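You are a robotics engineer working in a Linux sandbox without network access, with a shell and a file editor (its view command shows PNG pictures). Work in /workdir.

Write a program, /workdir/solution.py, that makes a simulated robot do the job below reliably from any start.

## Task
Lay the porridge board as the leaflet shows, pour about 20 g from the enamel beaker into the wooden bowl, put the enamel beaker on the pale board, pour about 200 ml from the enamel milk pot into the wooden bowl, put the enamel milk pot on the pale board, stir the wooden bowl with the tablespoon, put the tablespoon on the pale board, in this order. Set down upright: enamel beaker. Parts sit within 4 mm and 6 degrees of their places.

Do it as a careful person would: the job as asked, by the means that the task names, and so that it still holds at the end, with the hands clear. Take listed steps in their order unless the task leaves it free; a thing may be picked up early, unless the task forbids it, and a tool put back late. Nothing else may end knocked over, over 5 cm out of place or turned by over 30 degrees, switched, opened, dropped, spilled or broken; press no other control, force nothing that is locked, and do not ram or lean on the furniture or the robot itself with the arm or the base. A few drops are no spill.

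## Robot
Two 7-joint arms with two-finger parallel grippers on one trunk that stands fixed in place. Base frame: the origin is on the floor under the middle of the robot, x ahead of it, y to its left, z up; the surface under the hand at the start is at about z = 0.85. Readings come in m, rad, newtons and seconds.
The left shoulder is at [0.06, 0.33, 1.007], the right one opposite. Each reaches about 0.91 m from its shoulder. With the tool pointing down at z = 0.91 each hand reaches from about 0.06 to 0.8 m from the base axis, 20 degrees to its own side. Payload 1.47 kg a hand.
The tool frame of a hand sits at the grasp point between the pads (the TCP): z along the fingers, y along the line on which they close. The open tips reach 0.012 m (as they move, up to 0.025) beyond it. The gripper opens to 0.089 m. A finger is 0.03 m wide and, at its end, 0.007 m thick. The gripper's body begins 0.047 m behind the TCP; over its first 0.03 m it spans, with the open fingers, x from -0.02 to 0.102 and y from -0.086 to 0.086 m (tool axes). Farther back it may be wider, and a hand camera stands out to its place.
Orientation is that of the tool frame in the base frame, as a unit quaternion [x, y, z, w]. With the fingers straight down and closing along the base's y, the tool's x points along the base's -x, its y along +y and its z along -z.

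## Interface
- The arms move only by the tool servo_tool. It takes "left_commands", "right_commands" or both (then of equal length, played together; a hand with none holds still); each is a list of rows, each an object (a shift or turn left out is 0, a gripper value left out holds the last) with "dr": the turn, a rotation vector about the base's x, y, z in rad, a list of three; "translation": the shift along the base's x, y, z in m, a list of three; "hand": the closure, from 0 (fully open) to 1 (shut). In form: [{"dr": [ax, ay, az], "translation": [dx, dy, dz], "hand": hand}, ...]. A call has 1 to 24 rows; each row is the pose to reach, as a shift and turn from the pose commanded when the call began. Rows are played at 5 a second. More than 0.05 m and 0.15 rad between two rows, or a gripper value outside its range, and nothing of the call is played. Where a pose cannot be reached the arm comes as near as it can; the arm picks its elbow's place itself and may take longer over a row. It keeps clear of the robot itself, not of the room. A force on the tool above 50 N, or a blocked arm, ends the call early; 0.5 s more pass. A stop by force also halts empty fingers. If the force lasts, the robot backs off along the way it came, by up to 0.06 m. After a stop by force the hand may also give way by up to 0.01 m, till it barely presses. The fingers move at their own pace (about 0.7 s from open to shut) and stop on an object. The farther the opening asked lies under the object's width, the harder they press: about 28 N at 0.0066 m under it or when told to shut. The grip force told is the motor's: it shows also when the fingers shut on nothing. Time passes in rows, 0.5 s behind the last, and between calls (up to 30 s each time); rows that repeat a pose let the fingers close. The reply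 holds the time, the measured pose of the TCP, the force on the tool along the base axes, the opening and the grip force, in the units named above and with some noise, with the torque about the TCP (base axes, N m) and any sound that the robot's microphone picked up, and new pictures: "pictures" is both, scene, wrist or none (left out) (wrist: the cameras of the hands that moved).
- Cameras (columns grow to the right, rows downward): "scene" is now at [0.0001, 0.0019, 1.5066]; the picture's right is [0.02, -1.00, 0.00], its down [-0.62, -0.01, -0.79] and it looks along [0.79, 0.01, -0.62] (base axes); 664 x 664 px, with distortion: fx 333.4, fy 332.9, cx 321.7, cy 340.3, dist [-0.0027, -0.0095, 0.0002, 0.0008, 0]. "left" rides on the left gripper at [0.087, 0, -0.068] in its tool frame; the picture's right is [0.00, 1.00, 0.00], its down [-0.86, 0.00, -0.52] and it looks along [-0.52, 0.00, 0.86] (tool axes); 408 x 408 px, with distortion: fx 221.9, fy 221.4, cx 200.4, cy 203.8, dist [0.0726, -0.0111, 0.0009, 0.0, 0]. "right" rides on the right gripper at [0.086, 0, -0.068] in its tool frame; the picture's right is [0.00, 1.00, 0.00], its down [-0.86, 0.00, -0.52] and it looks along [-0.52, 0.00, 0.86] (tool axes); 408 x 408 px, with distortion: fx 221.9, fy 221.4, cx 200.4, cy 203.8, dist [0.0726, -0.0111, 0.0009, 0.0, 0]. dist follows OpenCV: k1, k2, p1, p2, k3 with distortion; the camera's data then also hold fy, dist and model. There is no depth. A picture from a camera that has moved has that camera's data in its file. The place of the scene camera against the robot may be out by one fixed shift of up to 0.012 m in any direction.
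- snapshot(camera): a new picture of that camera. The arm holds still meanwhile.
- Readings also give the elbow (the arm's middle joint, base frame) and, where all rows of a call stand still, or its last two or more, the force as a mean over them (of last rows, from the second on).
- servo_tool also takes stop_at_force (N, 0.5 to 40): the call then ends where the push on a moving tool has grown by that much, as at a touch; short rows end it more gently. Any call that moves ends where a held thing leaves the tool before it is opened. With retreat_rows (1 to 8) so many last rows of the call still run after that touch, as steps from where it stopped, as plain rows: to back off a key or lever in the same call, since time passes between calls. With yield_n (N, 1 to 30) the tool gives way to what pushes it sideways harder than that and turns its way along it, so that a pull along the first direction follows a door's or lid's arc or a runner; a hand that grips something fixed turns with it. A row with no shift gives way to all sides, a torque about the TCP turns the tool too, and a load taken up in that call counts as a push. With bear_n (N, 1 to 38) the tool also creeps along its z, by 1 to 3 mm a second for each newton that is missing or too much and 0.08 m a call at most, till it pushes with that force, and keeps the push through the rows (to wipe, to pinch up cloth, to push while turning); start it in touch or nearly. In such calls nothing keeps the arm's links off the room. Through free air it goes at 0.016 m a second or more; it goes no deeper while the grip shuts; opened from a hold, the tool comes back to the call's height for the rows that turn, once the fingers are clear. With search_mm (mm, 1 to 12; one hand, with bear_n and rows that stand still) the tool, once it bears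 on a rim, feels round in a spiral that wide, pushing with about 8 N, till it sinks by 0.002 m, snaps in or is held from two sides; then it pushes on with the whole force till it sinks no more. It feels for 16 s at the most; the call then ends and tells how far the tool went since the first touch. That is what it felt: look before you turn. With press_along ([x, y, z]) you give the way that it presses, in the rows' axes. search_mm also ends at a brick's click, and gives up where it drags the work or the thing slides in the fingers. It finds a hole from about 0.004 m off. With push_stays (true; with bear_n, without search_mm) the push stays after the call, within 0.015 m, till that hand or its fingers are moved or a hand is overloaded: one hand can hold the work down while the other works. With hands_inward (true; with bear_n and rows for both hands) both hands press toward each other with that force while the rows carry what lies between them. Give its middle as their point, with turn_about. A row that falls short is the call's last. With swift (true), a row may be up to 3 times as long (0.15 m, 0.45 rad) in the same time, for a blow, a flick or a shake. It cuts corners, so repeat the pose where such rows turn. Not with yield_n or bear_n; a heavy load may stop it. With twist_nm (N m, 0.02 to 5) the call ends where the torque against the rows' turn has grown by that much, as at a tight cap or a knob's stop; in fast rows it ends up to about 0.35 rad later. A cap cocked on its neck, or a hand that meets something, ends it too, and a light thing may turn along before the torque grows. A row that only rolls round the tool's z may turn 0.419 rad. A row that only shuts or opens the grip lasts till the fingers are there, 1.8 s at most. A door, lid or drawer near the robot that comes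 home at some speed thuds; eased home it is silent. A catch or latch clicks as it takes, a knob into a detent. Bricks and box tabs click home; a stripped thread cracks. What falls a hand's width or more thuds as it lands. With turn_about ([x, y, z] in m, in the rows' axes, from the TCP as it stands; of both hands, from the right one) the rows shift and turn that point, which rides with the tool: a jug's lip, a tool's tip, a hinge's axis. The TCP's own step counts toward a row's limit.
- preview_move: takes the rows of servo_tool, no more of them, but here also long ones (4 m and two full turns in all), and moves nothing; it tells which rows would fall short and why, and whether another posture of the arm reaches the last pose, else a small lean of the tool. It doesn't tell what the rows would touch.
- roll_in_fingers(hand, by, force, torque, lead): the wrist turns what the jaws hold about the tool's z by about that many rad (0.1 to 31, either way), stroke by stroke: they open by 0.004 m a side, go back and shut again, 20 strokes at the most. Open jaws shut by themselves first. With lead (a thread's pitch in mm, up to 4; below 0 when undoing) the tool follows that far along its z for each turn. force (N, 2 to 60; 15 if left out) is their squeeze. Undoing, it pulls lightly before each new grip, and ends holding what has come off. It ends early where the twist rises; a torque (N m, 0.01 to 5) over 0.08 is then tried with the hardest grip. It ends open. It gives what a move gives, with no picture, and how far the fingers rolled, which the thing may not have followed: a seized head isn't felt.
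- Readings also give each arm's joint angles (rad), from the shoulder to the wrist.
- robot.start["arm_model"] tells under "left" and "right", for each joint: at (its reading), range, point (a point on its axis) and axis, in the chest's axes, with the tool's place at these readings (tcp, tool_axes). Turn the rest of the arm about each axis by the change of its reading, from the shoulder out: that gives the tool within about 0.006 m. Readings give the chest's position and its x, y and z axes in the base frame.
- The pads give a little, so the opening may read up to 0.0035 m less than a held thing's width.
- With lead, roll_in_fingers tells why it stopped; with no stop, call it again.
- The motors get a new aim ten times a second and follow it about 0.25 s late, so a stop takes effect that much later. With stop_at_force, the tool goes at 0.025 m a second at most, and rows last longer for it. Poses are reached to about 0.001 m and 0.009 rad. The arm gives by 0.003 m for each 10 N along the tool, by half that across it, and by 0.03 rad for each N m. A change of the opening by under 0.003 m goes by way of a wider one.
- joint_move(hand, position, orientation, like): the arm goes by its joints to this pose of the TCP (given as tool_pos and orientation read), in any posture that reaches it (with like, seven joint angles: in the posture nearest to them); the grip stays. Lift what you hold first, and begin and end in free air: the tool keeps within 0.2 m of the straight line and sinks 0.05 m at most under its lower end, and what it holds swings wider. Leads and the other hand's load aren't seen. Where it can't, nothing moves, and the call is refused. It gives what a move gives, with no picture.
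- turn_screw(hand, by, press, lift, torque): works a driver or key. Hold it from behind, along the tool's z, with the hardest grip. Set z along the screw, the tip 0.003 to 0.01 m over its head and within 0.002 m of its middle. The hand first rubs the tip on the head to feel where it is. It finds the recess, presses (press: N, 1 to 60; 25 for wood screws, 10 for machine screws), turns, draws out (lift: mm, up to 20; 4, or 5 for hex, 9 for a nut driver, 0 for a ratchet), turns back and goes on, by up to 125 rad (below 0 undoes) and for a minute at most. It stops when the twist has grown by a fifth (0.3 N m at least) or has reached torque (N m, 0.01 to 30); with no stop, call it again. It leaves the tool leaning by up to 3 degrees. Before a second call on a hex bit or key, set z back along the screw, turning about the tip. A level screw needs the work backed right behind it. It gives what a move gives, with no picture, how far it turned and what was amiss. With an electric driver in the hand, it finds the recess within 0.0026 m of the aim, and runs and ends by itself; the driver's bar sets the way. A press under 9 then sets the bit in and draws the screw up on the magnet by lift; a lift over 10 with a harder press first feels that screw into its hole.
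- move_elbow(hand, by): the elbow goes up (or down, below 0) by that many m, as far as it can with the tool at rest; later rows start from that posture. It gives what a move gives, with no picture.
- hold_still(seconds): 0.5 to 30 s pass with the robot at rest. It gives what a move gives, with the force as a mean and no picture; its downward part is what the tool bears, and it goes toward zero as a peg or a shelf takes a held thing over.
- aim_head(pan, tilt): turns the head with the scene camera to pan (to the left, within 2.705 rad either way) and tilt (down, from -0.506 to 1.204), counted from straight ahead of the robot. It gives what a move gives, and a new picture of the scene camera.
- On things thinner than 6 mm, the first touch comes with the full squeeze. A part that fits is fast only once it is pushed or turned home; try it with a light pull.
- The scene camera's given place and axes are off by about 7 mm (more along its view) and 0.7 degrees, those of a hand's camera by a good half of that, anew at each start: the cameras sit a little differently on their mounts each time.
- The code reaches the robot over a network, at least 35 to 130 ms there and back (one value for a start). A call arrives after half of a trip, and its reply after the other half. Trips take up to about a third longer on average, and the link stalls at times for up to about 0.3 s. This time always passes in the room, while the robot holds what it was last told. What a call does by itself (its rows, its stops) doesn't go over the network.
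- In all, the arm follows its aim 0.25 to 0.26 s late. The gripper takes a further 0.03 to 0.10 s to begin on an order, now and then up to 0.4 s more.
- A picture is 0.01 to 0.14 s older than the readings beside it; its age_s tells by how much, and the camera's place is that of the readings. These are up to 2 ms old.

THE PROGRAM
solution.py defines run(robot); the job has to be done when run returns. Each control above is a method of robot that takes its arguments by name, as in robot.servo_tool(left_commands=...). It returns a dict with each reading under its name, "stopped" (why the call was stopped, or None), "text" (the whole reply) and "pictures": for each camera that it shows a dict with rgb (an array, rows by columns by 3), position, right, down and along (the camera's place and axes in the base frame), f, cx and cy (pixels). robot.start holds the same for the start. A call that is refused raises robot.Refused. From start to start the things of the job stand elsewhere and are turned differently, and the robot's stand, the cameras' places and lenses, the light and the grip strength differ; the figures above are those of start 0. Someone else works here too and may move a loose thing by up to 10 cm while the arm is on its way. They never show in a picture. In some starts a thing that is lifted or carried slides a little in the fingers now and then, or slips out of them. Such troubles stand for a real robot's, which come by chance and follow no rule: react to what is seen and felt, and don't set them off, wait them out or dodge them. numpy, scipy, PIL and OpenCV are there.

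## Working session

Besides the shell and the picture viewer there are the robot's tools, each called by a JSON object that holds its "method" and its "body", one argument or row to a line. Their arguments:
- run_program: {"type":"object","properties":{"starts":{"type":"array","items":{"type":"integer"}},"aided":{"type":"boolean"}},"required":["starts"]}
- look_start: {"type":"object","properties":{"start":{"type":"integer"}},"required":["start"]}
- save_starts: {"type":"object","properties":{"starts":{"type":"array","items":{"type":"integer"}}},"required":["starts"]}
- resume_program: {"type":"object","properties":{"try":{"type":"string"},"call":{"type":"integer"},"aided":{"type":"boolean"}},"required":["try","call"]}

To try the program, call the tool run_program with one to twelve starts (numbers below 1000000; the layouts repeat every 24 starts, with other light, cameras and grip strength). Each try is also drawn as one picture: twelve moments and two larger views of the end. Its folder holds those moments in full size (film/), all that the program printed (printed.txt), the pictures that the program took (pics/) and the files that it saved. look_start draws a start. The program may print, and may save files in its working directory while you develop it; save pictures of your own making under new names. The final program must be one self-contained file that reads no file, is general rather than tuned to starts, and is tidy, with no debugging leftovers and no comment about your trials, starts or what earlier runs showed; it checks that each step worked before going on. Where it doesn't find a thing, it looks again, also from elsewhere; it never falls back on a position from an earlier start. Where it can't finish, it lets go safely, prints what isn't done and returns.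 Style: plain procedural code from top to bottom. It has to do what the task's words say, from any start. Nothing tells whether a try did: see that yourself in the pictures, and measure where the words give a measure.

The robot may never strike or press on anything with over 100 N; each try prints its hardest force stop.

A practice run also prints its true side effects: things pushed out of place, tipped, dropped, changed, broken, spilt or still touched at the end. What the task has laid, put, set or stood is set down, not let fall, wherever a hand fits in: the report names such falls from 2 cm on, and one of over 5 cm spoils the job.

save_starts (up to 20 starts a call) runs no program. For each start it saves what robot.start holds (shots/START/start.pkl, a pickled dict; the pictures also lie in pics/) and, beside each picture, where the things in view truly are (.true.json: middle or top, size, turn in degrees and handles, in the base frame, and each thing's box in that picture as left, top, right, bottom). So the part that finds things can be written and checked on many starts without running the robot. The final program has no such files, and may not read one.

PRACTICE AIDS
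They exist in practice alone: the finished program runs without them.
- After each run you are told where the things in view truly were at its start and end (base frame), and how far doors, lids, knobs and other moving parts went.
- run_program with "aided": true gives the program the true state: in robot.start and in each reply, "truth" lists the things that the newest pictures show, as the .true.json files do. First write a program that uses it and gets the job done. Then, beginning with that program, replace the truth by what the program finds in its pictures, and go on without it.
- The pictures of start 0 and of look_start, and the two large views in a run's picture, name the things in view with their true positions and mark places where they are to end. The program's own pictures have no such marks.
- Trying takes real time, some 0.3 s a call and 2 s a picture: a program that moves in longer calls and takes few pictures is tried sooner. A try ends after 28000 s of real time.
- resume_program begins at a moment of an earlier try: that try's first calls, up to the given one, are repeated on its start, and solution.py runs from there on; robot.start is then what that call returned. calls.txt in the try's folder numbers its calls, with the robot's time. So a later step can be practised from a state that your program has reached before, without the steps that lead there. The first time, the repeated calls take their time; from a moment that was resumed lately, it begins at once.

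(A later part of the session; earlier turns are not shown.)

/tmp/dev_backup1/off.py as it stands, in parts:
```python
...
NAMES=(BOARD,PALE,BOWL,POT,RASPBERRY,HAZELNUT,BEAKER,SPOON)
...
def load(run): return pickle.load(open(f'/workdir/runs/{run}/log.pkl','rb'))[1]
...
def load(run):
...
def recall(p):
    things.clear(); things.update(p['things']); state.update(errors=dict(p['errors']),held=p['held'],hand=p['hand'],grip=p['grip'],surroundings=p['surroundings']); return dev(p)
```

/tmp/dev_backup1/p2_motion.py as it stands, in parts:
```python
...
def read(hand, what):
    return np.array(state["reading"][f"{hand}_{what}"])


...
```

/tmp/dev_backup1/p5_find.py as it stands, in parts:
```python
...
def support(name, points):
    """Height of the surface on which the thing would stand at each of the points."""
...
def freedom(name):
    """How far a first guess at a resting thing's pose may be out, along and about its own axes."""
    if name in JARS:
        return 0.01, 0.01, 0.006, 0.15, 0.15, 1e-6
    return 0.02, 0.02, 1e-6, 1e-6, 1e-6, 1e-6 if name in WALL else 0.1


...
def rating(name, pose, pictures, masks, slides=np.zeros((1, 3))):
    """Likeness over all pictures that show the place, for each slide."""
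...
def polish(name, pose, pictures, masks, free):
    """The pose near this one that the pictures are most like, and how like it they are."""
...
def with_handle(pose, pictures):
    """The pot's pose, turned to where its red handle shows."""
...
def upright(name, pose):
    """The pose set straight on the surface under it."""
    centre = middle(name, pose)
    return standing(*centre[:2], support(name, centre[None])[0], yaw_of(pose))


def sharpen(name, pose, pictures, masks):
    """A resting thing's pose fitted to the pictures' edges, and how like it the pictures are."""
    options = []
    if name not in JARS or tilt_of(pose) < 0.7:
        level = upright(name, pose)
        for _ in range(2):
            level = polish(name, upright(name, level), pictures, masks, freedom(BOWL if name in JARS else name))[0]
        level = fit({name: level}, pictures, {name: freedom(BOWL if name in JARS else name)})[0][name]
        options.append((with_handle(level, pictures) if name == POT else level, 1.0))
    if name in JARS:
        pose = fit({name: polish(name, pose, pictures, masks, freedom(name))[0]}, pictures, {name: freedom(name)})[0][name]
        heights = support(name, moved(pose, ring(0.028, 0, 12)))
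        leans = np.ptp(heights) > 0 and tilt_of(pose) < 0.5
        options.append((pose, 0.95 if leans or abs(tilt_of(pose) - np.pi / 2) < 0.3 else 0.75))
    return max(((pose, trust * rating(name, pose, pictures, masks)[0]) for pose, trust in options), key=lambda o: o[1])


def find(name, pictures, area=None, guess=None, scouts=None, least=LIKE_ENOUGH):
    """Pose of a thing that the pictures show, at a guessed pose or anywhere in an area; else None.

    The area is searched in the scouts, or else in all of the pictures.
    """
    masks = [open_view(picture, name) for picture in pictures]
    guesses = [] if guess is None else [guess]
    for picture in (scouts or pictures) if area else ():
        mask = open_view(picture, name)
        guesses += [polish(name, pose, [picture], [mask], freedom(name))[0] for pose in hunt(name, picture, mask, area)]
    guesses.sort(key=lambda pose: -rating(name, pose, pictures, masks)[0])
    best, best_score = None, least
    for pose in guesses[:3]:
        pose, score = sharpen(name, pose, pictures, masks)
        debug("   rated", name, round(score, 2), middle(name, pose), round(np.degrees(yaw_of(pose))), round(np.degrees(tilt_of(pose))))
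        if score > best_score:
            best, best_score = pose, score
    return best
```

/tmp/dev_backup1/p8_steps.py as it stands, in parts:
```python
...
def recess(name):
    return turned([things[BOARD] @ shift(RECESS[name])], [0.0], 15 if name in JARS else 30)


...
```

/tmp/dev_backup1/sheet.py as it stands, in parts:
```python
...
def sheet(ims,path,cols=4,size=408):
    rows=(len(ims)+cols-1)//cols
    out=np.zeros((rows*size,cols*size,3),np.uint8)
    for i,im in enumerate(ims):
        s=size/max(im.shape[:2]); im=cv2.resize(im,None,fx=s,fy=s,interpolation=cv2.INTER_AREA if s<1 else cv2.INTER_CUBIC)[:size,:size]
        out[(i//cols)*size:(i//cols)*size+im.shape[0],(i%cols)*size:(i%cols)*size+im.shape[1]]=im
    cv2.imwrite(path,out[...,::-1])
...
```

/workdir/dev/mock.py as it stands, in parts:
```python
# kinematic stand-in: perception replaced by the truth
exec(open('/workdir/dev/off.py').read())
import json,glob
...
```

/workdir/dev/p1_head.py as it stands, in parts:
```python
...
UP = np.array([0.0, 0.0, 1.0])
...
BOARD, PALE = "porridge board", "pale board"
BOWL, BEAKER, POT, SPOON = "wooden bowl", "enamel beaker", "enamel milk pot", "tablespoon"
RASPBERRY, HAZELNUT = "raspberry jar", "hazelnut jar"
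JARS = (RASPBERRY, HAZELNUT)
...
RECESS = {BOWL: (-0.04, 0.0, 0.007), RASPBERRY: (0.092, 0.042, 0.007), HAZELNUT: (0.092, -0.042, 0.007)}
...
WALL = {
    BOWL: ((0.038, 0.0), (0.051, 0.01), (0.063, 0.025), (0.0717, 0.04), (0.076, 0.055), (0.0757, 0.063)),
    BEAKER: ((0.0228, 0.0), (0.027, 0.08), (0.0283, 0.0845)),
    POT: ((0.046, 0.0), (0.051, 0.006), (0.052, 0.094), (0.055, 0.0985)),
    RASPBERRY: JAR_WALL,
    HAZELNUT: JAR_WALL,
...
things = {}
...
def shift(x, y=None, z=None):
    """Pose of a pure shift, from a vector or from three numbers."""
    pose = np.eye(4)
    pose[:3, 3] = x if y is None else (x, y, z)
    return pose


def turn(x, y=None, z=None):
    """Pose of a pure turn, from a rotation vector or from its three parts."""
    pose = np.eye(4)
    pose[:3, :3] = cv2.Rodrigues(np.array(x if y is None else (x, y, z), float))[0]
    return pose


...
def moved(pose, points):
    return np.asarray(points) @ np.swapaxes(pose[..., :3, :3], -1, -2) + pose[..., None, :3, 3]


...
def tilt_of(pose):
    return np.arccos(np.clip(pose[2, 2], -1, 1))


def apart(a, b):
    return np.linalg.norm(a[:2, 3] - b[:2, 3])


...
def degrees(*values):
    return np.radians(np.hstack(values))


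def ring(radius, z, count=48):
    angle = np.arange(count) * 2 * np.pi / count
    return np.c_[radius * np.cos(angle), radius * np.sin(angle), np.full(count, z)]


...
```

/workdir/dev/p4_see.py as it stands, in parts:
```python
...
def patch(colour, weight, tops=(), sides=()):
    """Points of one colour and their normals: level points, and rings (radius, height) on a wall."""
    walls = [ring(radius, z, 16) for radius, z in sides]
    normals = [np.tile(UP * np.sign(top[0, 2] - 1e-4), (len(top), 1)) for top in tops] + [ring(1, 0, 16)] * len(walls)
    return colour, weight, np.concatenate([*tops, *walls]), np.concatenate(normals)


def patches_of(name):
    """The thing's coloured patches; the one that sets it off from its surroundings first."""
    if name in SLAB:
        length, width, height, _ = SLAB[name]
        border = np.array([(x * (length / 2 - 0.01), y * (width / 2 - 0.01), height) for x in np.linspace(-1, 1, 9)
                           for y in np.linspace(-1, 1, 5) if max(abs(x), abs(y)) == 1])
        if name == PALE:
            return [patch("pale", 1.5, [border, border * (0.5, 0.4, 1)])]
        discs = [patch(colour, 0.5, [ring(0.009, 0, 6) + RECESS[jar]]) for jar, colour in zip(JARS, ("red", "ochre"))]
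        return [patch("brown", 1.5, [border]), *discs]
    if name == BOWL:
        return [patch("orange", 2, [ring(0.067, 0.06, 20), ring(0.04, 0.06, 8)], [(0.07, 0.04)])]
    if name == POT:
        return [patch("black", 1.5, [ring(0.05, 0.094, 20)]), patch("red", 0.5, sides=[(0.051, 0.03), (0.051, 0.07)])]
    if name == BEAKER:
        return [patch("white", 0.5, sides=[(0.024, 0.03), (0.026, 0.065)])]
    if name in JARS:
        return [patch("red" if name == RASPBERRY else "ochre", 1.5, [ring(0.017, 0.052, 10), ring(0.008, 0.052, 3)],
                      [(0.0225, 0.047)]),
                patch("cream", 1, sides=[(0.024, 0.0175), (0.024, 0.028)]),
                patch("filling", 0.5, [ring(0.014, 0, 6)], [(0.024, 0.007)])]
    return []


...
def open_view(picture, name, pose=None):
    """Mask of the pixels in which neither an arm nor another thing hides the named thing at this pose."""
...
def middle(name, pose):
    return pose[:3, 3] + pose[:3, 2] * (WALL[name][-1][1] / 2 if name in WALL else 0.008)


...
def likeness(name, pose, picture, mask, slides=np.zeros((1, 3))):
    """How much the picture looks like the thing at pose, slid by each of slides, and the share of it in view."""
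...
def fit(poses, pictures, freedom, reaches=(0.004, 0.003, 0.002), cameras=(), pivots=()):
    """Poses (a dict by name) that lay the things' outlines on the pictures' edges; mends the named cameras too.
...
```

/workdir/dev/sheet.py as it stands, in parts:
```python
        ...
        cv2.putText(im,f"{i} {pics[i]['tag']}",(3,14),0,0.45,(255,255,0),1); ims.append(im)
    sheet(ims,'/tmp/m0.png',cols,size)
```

```bash
cd /workdir; python3 - <<'E'
exec(open('/workdir/dev/off.py').read())
ims=[]
for run,idx in (('014_start0',(66,68,70,77)),('014_start1',(66,84)),('014_start23',(54,69))):
    P=load(run)
    for i in idx:
        im=P[i]['rgb'].copy(); cv2.putText(im,f"{run[4:]} {i}",(3,20),0,0.6,(255,255,0),2); ims.append(im)
sheet(ims,'/tmp/m0.png',4,408)
E
cat dev/e7.py dev/e8.py; grep -v "^left_\|^right_" runs/011_start0/printed.txt | head -70;  grep -v "^left_\|^right_" runs/012_start0/printed.txt | head -70
```

```text
def run(robot):
    setup(robot)
    try: go()
    finally: dump()
def go():
    h='left'
    grip=np.linalg.inv(shift(0,0,0.062)@pointing(0,np.radians(60))@shift(0,0,-0.006))
    phi=np.radians(255)
    def at(x,y,z,t):
        return standing(x,y,z,phi)@turn(0,np.radians(t),0)@np.linalg.inv(grip@shift(0.0275,0,0.085))
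    first=(0.36,-0.16)
    spots=[(0.37,y) for y in np.arange(-0.04,0.4,0.07)]+[(0.285,y) for y in np.arange(-0.04,0.4,0.07)[::-1]]
    move(h,[at(*first,1.05,0)],step=0.02,swing=0.08)
    move(h,[at(*first,0.96,60),at(*first,0.9,90)],step=0.02,swing=0.08); move(h,[at(*first,0.895,TILT)],swing=0.03); keep(h,'tilt')
    axis=(at(*first,0.88,TILT)@grip)[:3,2]
    def shake(amp,n,tag):
        rows=[{'translation':(axis*amp*1e-3*q).tolist()} for q in [-1,1]*n]+[{},{}]
        call('servo_tool',left_commands=rows); p=keep(h,f'{tag} amp {amp}x{n}')
        g=cv2.GaussianBlur(p['rgb'],(0,0),1).astype(float); v,u=np.mgrid[:408,:408]; r=np.hypot(u-202,v-272)
        ref=np.percentile(g[...,2][r<60],90); area=((g[...,2]<0.3*ref)&(r<68)).sum(); debug(tag,amp,n,area); return area
    for k in range(25):
        if shake(16 if k else 12,3,f'a{k}')<4600: break
    for k,s in enumerate(spots):
        move(h,[at(*s,0.89,TILT)],step=0.01)
        if shake(16,2,f'b{k}')<500: break
    move(h,[at(0.22,0.0,0.89,TILT)],step=0.01)
    move(h,[at(0.22,0.0,0.915,130)],swing=0.05); call('hold_still',seconds=2); keep(h,'empty')
    move(h,[at(0.36,0.3,1.2,30),at(0.55,0.6,1.2,10)])
    for y in (-0.04,0.1,0.24,0.36):
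        T=shift(0.3,y-0.03,0.95)@pointing(np.pi/2,np.radians(31)); move('right',[shift(0,0,0.05)@T,T]); keep('right',f'count {y}')
TILT=103
def run(robot):
    setup(robot); print('wall start',time.time()%10000)
    try: go()
    finally: dump(); print('wall end',time.time()%10000)
def view_pose(point,yaw,lean,distance):
    T=pointing(yaw,lean); d=T[:3,:3]@np.array([-0.36,0,0.93])
    T[:3,3]=point-distance*d-T[:3,:3]@np.array([0.087,0,-0.068]); return T
def look_from(hand,point,yaws,leans,distance,tag):
    ways=[];costs=[]
    for i,yw in enumerate(yaws):
        for j,l in enumerate(leans):
            T=view_pose(point,yw,l,distance); ways.append([T]); costs.append(0.5*i+0.5*j)
    r=choose(hand,ways,costs,OPEN,least=0.02)
    if r is None: return
    move(hand,ways[r[0]],width=OPEN); keep(hand,tag)
def go():
    for h in HANDS: rest(h)
    call('aim_head',pan=0.0,tilt=0.8); print(see_truth('scene','overview')); note_surroundings()
    r=call('hold_still',seconds=30); print(r['left_mean force'],r['right_mean force'])
    for h in HANDS:
        s=SIDE[h]; c=things[BOARD][:3,3]
        for yaw,lean,d in ((-0.9*s,25,0.3),(-1.8*s,40,0.27),(0,45,0.33)):
            look_from(h,c,yaw+degrees(0,15,-15,30,-30),degrees(lean,lean+10,lean-10),d,'board')
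        for n in ((BOWL,RASPBERRY,HAZELNUT,PALE,BEAKER) if h=='left' else (BEAKER,POT,SPOON)):
            c=things[n][:3,3]+[0,0,0.03]; b=np.arctan2(c[1]-0.33*s,c[0]-0.06)
            look_from(h,c,b+degrees(0,20,-20,40,-40),degrees(30,40,50,60),0.25,n)
        rest(h)
[417|343] full 106.52395514780838
[507|591] move ended left None 0.05038906740210961 [ 1.159  1.201  0.503  0.391 -0.74   2.281 -0.421]
[508|593] move ended left None 0.12304745062418115 [ 1.159  1.199  0.503  0.393 -0.74   2.279 -0.419]
[753|952] empty 96.83995922528032
[761|993] move ended left None 0.12114654600115957 [-0.709  0.806 -0.353  0.346  1.065  2.505 -1.974]
[185|103] a0 12 3 6815
[187|112] a1 16 3 6692
[188|122] a2 16 3 6734
[189|132] a3 16 3 6476
[191|142] a4 16 3 6572
[192|151] a5 16 3 6504
[193|159] a6 16 3 6685
[195|169] a7 16 3 6610
[196|176] a8 16 3 6912
[197|185] a9 16 3 6632
[198|194] a10 16 3 6512
[200|205] a11 16 3 6390
[201|219] a12 16 3 6514
[202|227] a13 16 3 6459
[204|236] a14 16 3 6524
[205|243] a15 16 3 6477
[206|252] a16 16 3 6353
[208|262] a17 16 3 6414
[209|272] a18 16 3 6612
[210|281] a19 16 3 6590
[212|290] a20 16 3 6410
[213|300] a21 16 3 6036
[214|306] a22 16 3 6324
[215|313] a23 16 3 6275
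[217|320] a24 16 3 5968
[222|336] b0 16 2 6176
[226|353] b1 16 2 5976
[230|369] b2 16 2 6093
[234|385] b3 16 2 6374
[239|402] b4 16 2 6050
[243|418] b5 16 2 5214
[246|431] b6 16 2 5065
[251|448] b7 16 2 5369
[255|461] b8 16 2 5775
[259|474] b9 16 2 5230
[263|487] b10 16 2 5026
[267|501] b11 16 2 5091
[271|514] b12 16 2 4476
[275|528] b13 16 2 4641
[280|544] move ended left None 0.021978720775054444 [ 1.798  0.522 -0.476  1.682 -0.298  1.946 -0.545]
[288|569] move ended left None 0.15637326274965624 [ 2.204 -1.002 -1.286  0.379 -0.635  2.505 -1.602]
```

View /tmp/m0.png

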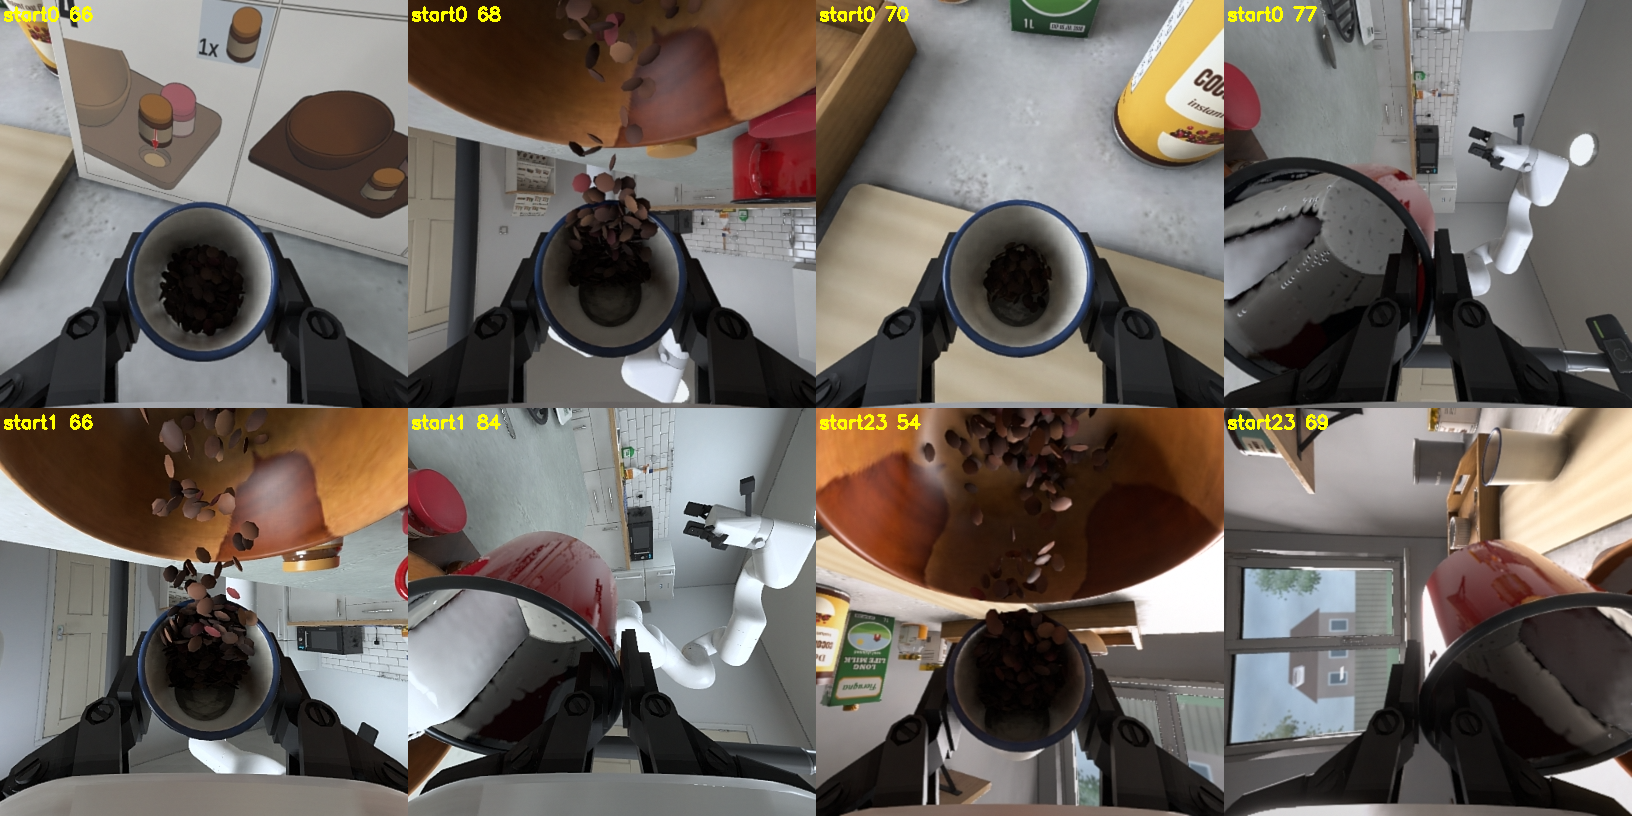

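```bash
cd /workdir; cat dev/e5.py dev/e6.py; for r in 009 010; do echo == $r; grep -v "^left_\|^right_" runs/${r}_start0/printed.txt | head -60; ls runs/${r}_start0; done
```

```text
def run(robot):
    setup(robot)
    try: go()
    finally: dump()
def go():
    h='left'
    things[BOWL]=standing(0.522,0.1,0.857); phi=4.18879
    grip=np.linalg.inv(shift(0,0,0.062)@pointing(0,np.radians(60))@shift(0,0,-0.006))
    def at(t):
        back=np.interp(t,[0,60,130],[0.02,0.015,0.0]); up=np.interp(t,[0,60,100,130],[0.175,0.125,0.105,0.12])
        return standing(*things[BOWL][:3,3],phi)@shift(-back,0,up)@turn(0,np.radians(t),0)@np.linalg.inv(grip@shift(0.0275,0,0.085))
    debug('full',weigh(h,90)); keep(h,'full')
    move(h,[at(t) for t in (30,60,90)],swing=0.08); move(h,[at(96),at(102)],swing=0.03); keep(h,'102')
    axis=(at(102)@grip)[:3,2]
    for k,(amp,n) in enumerate([(4,3),(6,3),(8,3),(8,3),(10,3),(10,3),(10,3),(12,3),(12,3),(12,3),(14,3),(14,3)]):
        rows=[{'translation':(axis*amp*1e-3*s).tolist()} for s in [-1,1]*n]+[{}]
        call('servo_tool',left_commands=rows); debug(amp,n,round(weigh(h,15),1)); keep(h,f'{k} amp {amp}')
    move(h,[at(115),at(130)],swing=0.05); debug('empty',weigh(h,90)); keep(h,'empty')
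def run(robot):
    setup(robot)
    try: go()
    finally: dump()
def go():
    h='left'
    grip=np.linalg.inv(shift(0,0,0.062)@pointing(0,np.radians(60))@shift(0,0,-0.006))
    state['surroundings']=[block(np.eye(4),(2,2,0),(3,3,1))]
    def at(x,y,z,phi,t):
        return standing(x,y,z,phi)@turn(0,np.radians(t),0)@np.linalg.inv(grip@shift(0.0275,0,0.085))
    spots=[(0.37,y) for y in np.arange(-0.14,0.45,0.07)]+[(0.29,y) for y in np.arange(-0.14,0.45,0.07)[::-1]]
    phi=np.radians(265)
    debug('full',weigh(h,WEIGH)); keep(h,'full')
    move(h,[at(*spots[0],1.05,phi,0)],step=0.02,swing=0.08)
    move(h,[at(*spots[0],0.95,phi,60),at(*spots[0],0.89,phi,90)],step=0.02,swing=0.08); move(h,[at(*spots[0],0.88,phi,102)],swing=0.03); keep(h,'102')
    axis=(at(*spots[0],0.88,phi,102)@grip)[:3,2]
    for k,s in enumerate(spots):
        if k: move(h,[at(*s,0.88,phi,102)],step=0.008)
        amp,n=SHAKES[min(k,len(SHAKES)-1)]
        rows=[{'translation':(axis*amp*1e-3*q).tolist()} for q in [-1,1]*n]+[{},{}]
        call('servo_tool',left_commands=rows); keep(h,f'{k} amp {amp}x{n}')
    last=(0.32,-0.22)
    move(h,[at(*last,0.88,phi,102)],step=0.008); move(h,[at(*last,0.91,phi,130)],swing=0.05); debug('empty',weigh(h,WEIGH)); keep(h,'empty')
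    move(h,[at(0.36,0.3,1.2,phi,30)]); 
    call('aim_head',pan=0.2,tilt=1.1); keep('scene','table')
    move(h,[at(0.55,0.6,1.2,phi,10)])
    for y in (-0.18,-0.04,0.1,0.24,0.38):
        T=shift(0.33,y-0.03,0.93)@pointing(np.pi/2,np.radians(31)); move('right',[shift(0,0,0.05)@T,T]); keep('right',f'count {y}')
WEIGH=240
SHAKES=[(10,3),(12,3),(12,3),(13,2),(14,2),(14,2),(14,2),(15,2),(15,2),(15,2),(16,2)]
== 009
[264|180] full 108.39279646619099
[289|289] 4 3 99.9
[306|325] 6 3 105.0
[324|356] 8 3 105.0
[342|381] 8 3 103.0
[360|405] 10 3 103.0
[378|430] 10 3 105.0
[396|464] 10 3 110.1
[414|502] 12 3 111.1
[432|544] 12 3 106.0
[450|585] 12 3 99.9
[468|618] 14 3 96.8
[485|644] 14 3 107.0
[580|787] empty 81.20965001698949
calls.txt
film
film.png
log.pkl
pics
printed.txt
solution.py
== 010
[172|22] no way left None 13 7
Traceback (most recent call last):
  File "solution.py", line 415, in run
    try: go()
         ~~^^
  File "solution.py", line 426, in go
    k,c=choose(h,ways,np.zeros(len(ways)),0.054); phi=phis[k]; print('phi',np.degrees(phi))
    ^^^
TypeError: cannot unpack non-iterable NoneType object
calls.txt
film
film.png
log.pkl
printed.txt
solution.py
```

```bash
cd /workdir; python3 - <<'E'
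s=open('dev/p4_see.py').read()
s=s.replace('''[patch("orange", 2, [ring(0.067, 0.06, 20), ring(0.04, 0.06, 8)], [(0.07, 0.04)])]''','''[patch("orange", 2, [ring(0.071, 0.061, 20)], [(0.07, 0.04), (-0.068, 0.046)])]''')
open('dev/p4_see.py','w').write(s)

s=open('dev/p5_find.py').read()
a=s.index('def sharpen'); b=s.index('def find(')
s=s[:a]+'''def may_lean(name, pose):
    """Whether a jar is on an edge of one of the boards or of a recess."""
    centre = middle(name, pose)
    recesses = moved(things[BOARD], [RECESS[jar] for jar in JARS])
    return (np.ptp(support(name, centre + ring(0.03, 0, 12))) > 0
            or np.linalg.norm((recesses - centre)[:, :2], axis=1).min() < 0.05)


def sharpen(name, pose, pictures, masks):
    """A resting thing's pose fitted to the pictures' edges; a jar may also lie or lean."""
    if name in JARS and tilt_of(pose) > 0.7:
        return fit({name: polish(name, pose, pictures, masks, freedom(name))[0]}, pictures, {name: freedom(name)})[0][name]
    level, free = pose, freedom(BOWL if name in JARS else name)
    for _ in range(2):
        level = polish(name, upright(name, level), pictures, masks, free)[0]
    poses, agreed = fit({name: level}, pictures, {name: free})
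    level = poses[name]
    if name in JARS and may_lean(name, level):
        top = shift(WALL[name][-1][1] * UP)
        starts = [pose] + [shift(0.003 * UP) @ level @ top @ turn(lean) @ np.linalg.inv(top) for lean in ring(0.25, 0, 6)]
        poses, score = max((fit({name: start}, pictures, {name: freedom(name)}) for start in starts), key=lambda each: each[1])
        debug("   lean", round(np.degrees(tilt_of(poses[name])), 1), round(score, 2), round(agreed, 2))
        if tilt_of(poses[name]) > np.radians(7) and score > agreed + 0.1:
            return poses[name]
    return with_handle(level, pictures) if name == POT else level


'''+s[b:]
s=s.replace('''        pose, score = sharpen(name, pose, pictures, masks)
''','''        pose = sharpen(name, pose, pictures, masks)
        score = rating(name, pose, pictures, masks)[0]
''')
open('dev/p5_find.py','w').write(s)
E
cat > /tmp/g1.py <<'E'
exec(open('/workdir/dev/off.py').read())
def debug(*a): pass
OFF={POT:(0.02,0,0.05),SPOON:(0,0,0.0095),BOWL:(0,0,0.0315),BEAKER:(0,0,0.0425),RASPBERRY:(0,0,.026),HAZELNUT:(0,0,.026)}
def truth_in(p,n):
    t=[t for t in p['truth'] or () if t['name']==n]; return t[0] if t else None
for run in eval(sys.argv[1]):
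    P=load(run)
    for i in range(14,len(P)-1):
        a,b=P[i],P[i+1]
        if 'grasp' not in b['tag']: continue
        qa=recall(a); qb=recall(b); T=b['tool'][b['cam']]
        n=min((n for n in NAMES[2:]),key=lambda n:np.linalg.norm(middle(n,things[n])-moved(T,[(0,0,0.09)])[0]))
        t=truth_in(b,n); t0=truth_in(a,n)
        if not t: print(run,i,n,'no truth'); continue
        e=lambda X:'%s/%4.1f'%(np.round(1000*(moved(X,[OFF[n]])[0]-t['centre'])@T[:3,:3],1),np.degrees(tilt_of(X)))
        before=find(n,[qa],guess=things[n],least=0); mask=open_view(qb,n,before)
        flat=(0.002,0.002,1e-6,1e-6,1e-6,0.02 if n==SPOON else 1e-6)
        r,ag=fit({n:before},[qb],{n:flat},(0.003,0.002),pivots={n:np.linalg.inv(before)@shift(middle(n,before))}); after=r[n]
        out=''
        for d in (0.006,0.012,0.025):
            v=[]
            for s in ring(d,0,4):
                X=shift(s)@before; r,a2=fit({n:X},[qb],{n:flat},(0.003,0.002),pivots={n:np.linalg.inv(X)@shift(middle(n,X))})
                if apart(r[n],after)>0.003: v.append((likeness(n,r[n],qb,mask)[0][0],a2))
            out+=' '+str(np.round(np.max(v,0),2) if v else '-')
        print(run[4:],i,n[:10],'tilt %d'%t['tilt'],'MOVED' if t0 and np.linalg.norm(np.subtract(t['centre'],t0['centre']))>0.003 else '',e(before),e(after),'like %.2f %.2f agreed %.2f'%(*np.ravel(likeness(n,after,qb,mask)),ag),out)
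E
export OMP_NUM_THREADS=1 OPENBLAS_NUM_THREADS=1; (python3 /tmp/g1.py "('014_start0','014_start1')" > /tmp/a.txt 2>&1 & python3 /tmp/g1.py "('014_start5','014_start23')" > /tmp/b.txt 2>&1; wait); cat /tmp/a.txt /tmp/b.txt; grep -h "^\[-\?[0-9. ]*,\|mean" runs/013_*/printed.txt | head
```

```text
start0 14 wooden bow tilt 0  [-0.1  0.3  0.6]/ 0.0 [0.1 0.5 0.7]/ 0.0 like 0.87 0.90 agreed 0.81  [0.84 0.44] [0.76 0.33] [0.53 0.18]
start0 16 wooden bow tilt 0  [-1.7 -0.1  0.6]/ 0.0 [-1.4  0.5  0.4]/ 0.0 like 0.86 0.90 agreed 0.42  [0.74 0.59] [0.73 0.32] [0.53 0.31]
start0 24 wooden bow tilt 6  [-1.9  1.3 -5.4]/ 0.0 [-1.3  1.8 -5.2]/ 0.0 like 0.74 0.90 agreed 0.48  [0.67 0.27] [0.66 0.38] [0.58 0.28]
start0 32 wooden bow tilt 1  [-0.1  0.9  0.9]/ 0.0 [ 0.9 -0.3  0.4]/ 0.0 like 0.90 0.90 agreed 0.68  [0.83 0.42] [0.68 0.25] [0.59 0.22]
start0 40 wooden bow tilt 0  [-0.1 -1.2  0.1]/ 0.0 [-0.1  0.4  0.7]/ 0.0 like 0.88 0.89 agreed 0.85  [0.79 0.39] [0.7  0.29] [0.6  0.22]
start0 48 raspberry  tilt 0  [-0.  -0.6 -0. ]/ 0.0 [ 0.1 -0.6  0. ]/ 0.0 like 0.98 1.00 agreed 0.76  [0.88 0.29] [0.52 0.19] [0.37 0.16]
start0 56 hazelnut j tilt 0  [2.7 1.2 4.3]/12.1 [2.3 1.  4. ]/12.1 like 0.95 1.00 agreed 0.47  [0.88 0.31] [0.53 0.24] [0.37 0.2 ]
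start0 64 enamel bea tilt 0  [-0.3  0.8  0.5]/ 0.0 [-0.2  1.2  0.7]/ 0.0 like 0.98 1.00 agreed 0.52  [0.58 0.34] [0.39 0.26] [0.24 0.28]
start0 73 enamel mil tilt 0  [-0.4 -1.  -0.1]/ 0.0 [-0.9 -1.2 -0.3]/ 0.0 like 0.86 0.86 agreed 0.93  [0.81 0.46] [0.6  0.24] [0.47 0.16]
start0 82 tablespoon tilt 0  [ 0.1 -0.3 -0.5]/ 0.0 [ 0.7  0.6 -0.5]/ 0.0 like 0.59 0.97 agreed 0.44  [0.67 0.54] [0.54 0.51] [0.47 0.46]
start1 14 wooden bow tilt 0  [-0.4 -1.6 -0.1]/ 0.0 [-0.7 -0.3  0.4]/ 0.0 like 0.89 0.89 agreed 0.60  [0.85 0.51] [0.73 0.33] [0.56 0.34]
start1 22 raspberry  tilt 0  [-0.6  0.7 -0.2]/ 0.0 [-0.7  0.7 -0.2]/ 0.0 like 0.98 1.00 agreed 0.71  [0.75 0.24] [0.55 0.28] [0.37 0.3 ]
start1 30 hazelnut j tilt 16  [2.7 3.2 6.3]/ 0.0 [2.1 4.3 6.1]/ 0.0 like 0.94 1.00 agreed 0.68  [0.85 0.31] [0.58 0.35] [0.35 0.27]
start1 38 hazelnut j tilt 19  [ 0.6 -0.7 -2.4]/18.4 [ 1.3 -0.5 -2.1]/18.4 like 0.73 1.00 agreed 0.56  [0.59 0.28] [0.4  0.18] [0.23 0.12]
start1 46 hazelnut j tilt 21  [-3.7 -1.3  5. ]/ 0.0 [-4.5 -0.7  4.8]/ 0.0 like 0.65 1.00 agreed 0.45  [0.77 0.42] [0.55 0.27] [0.36 0.18]
start1 54 hazelnut j tilt 20  [-4.3 -1.3  4.8]/ 0.0 [-5.4 -1.1  4.4]/ 0.0 like 0.66 1.00 agreed 0.33  [0.71 0.51] [0.54 0.22] [0.34 0.17]
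start1 62 enamel bea tilt 0  [-0.7  0.2 -0.2]/ 0.0 [-0.4  0.2  0.3]/ 0.0 like 0.98 1.00 agreed 0.57  [0.62 0.34] [0.36 0.31] [0.27 0.24]
start1 71 enamel mil tilt 0  [-0.5  1.4 -0.2]/ 0.0 [0.2 2.4 0.1]/ 0.0 like 0.83 0.86 agreed 0.91  [0.69 0.48] [0.53 0.32] [0.56 0.22]
start1 80 enamel mil tilt 0  [-1.   0.5 -0. ]/ 0.0 [-1.2  0.9  0. ]/ 0.0 like 0.59 0.89 agreed 0.82  [0.72 0.47] [0.56 0.25] [0.44 0.28]
start1 89 tablespoon tilt 0  [-0.3 -0.6 -0.8]/ 0.0 [-0.7 -0.5 -1. ]/ 0.0 like 0.90 1.00 agreed 0.58  [0.85 0.51] [0.8  0.44] [0.73 0.43]
start1 95 tablespoon tilt 0  [-0.6 -0.7 -0.9]/ 0.0 [-1.  -0.6 -1.1]/ 0.0 like 0.90 1.00 agreed 0.42  [0.86 0.48] [0.76 0.39] [0.72 0.46]
start1 101 tablespoon tilt 0  [ 0.   0.3 -0.6]/ 0.0 [-0.4  0.6 -0.8]/ 0.0 like 0.88 1.00 agreed 0.46  [0.85 0.49] [0.8  0.44] [0.73 0.49]
start5 14 wooden bow tilt 0  [-1.8  0.9  0.9]/ 0.0 [-0.5 -0.3  0.4]/ 0.0 like 0.87 0.92 agreed 0.80  [0.76 0.37] [0.67 0.33] [0.51 0.28]
start5 22 wooden bow tilt 0  [-0.3 -0.8  0.2]/ 0.0 [-0.2 -0.1  0.5]/ 0.0 like 0.90 0.90 agreed 0.80  [0.89 0.34] [0.69 0.22] [0.59 0.22]
start5 30 wooden bow tilt 0  [1.3 1.8 1.2]/ 0.0 [ 0.2 -0.   0.5]/ 0.0 like 0.93 0.92 agreed 0.76  [0.8 0.3] [0.67 0.27] [0.59 0.22]
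start5 38 wooden bow tilt 2  [ 0.5 -1.3  1.1]/ 0.0 [0.3 0.2 1.7]/ 0.0 like 0.89 0.92 agreed 0.32  [0.85 0.45] [0.66 0.29] [0.6  0.22]
start5 46 raspberry  tilt 90  [-6.3  8.1 -4.4]/ 0.0 [-6.3  8.1 -4.4]/ 0.0 like 0.44 1.00 agreed 0.28  [0.64 0.35] [0.55 0.49] [0.44 0.29]
start5 48 raspberry  tilt 90  [-7.8  5.2 -5. ]/ 0.0 [-7.8  5.4 -5. ]/ 0.0 like 0.43 1.00 agreed 0.21  [0.52 0.32] [0.56 0.45] [0.47 0.34]
start5 50 raspberry  tilt 90  [-1.2 -6.1 -2.6]/ 0.0 [-0.3 -6.5 -2.3]/ 0.0 like 0.51 1.00 agreed 0.21  [0.64 0.33] [0.6  0.42] [0.37 0.36]
start23 14 wooden bow tilt 0  [-0.2 -0.9  0.2]/ 0.0 [-1.3 -0.3  0.4]/ 0.0 like 0.85 0.90 agreed 0.74  [0.81 0.42] [0.75 0.39] [0.54 0.22]
start23 22 raspberry  tilt 0  [-0.4  0.8 -0.1]/ 0.0 [-0.5  0.4 -0.2]/ 0.0 like 0.99 1.00 agreed 0.81  [0.93 0.45] [0.67 0.28] [0.48 0.4 ]
start23 30 hazelnut j tilt 0  [-0.6 -0.  -0.2]/ 0.0 [0.1 0.8 0. ]/ 0.0 like 0.98 1.00 agreed 0.81  [0.85 0.4 ] [0.53 0.21] [0.38 0.25]
start23 36 hazelnut j tilt 0  [-0.6 -0.2 -0.2]/ 0.0 [-0.3  1.4 -0.1]/ 0.0 like 0.98 1.00 agreed 0.86  [0.9  0.37] [0.58 0.24] [0.4  0.15]
start23 44 enamel bea tilt 0  [-0.7  0.3 -0.4]/ 0.0 [-1.   0.7 -1.2]/ 0.0 like 0.97 1.00 agreed 0.63  [0.69 0.29] [0.36 0.25] [0.22 0.19]
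start23 50 enamel bea tilt 0  [-0.1 -0.5  1.1]/ 0.0 [-0.4  0.3  0.2]/ 0.0 like 0.98 1.00 agreed 0.50  [0.7  0.33] [0.37 0.26] [0.19 0.16]
start23 59 enamel mil tilt 0  [-0.6 -0.7 -0. ]/ 0.0 [-0.3  0.4 -0. ]/ 0.0 like 0.80 0.89 agreed 0.88  [0.75 0.43] [0.67 0.33] [0.5 0.3]
start23 65 enamel mil tilt 0  [0.  0.1 0. ]/ 0.0 [-0.9  1.   0. ]/ 0.0 like 0.74 0.90 agreed 0.70  [0.7  0.37] [0.61 0.32] [0.45 0.23]
start23 75 tablespoon tilt 0  [-0.3 -0.5 -0.5]/ 0.0 [ 0.5  0.2 -0.5]/ 0.0 like 0.72 0.98 agreed 0.57  [0.72 0.5 ] [0.6  0.44] [0.49 0.38]
start23 81 tablespoon tilt 0  [4.4 3.7 0.7]/ 0.0 [4.  3.8 0.5]/ 0.0 like 0.86 0.88 agreed 0.56  [0.85 0.53] [0.72 0.4 ] [0.37 0.26]
[0.0, 0.0, 0.01] [-0.03, 0.01, -0.02]
[0.0, -0.02, 0.03] [0.03, -0.01, -0.04]
[0.01, 0.05, 0.07] [0.04, 0.03, -0.05]
```

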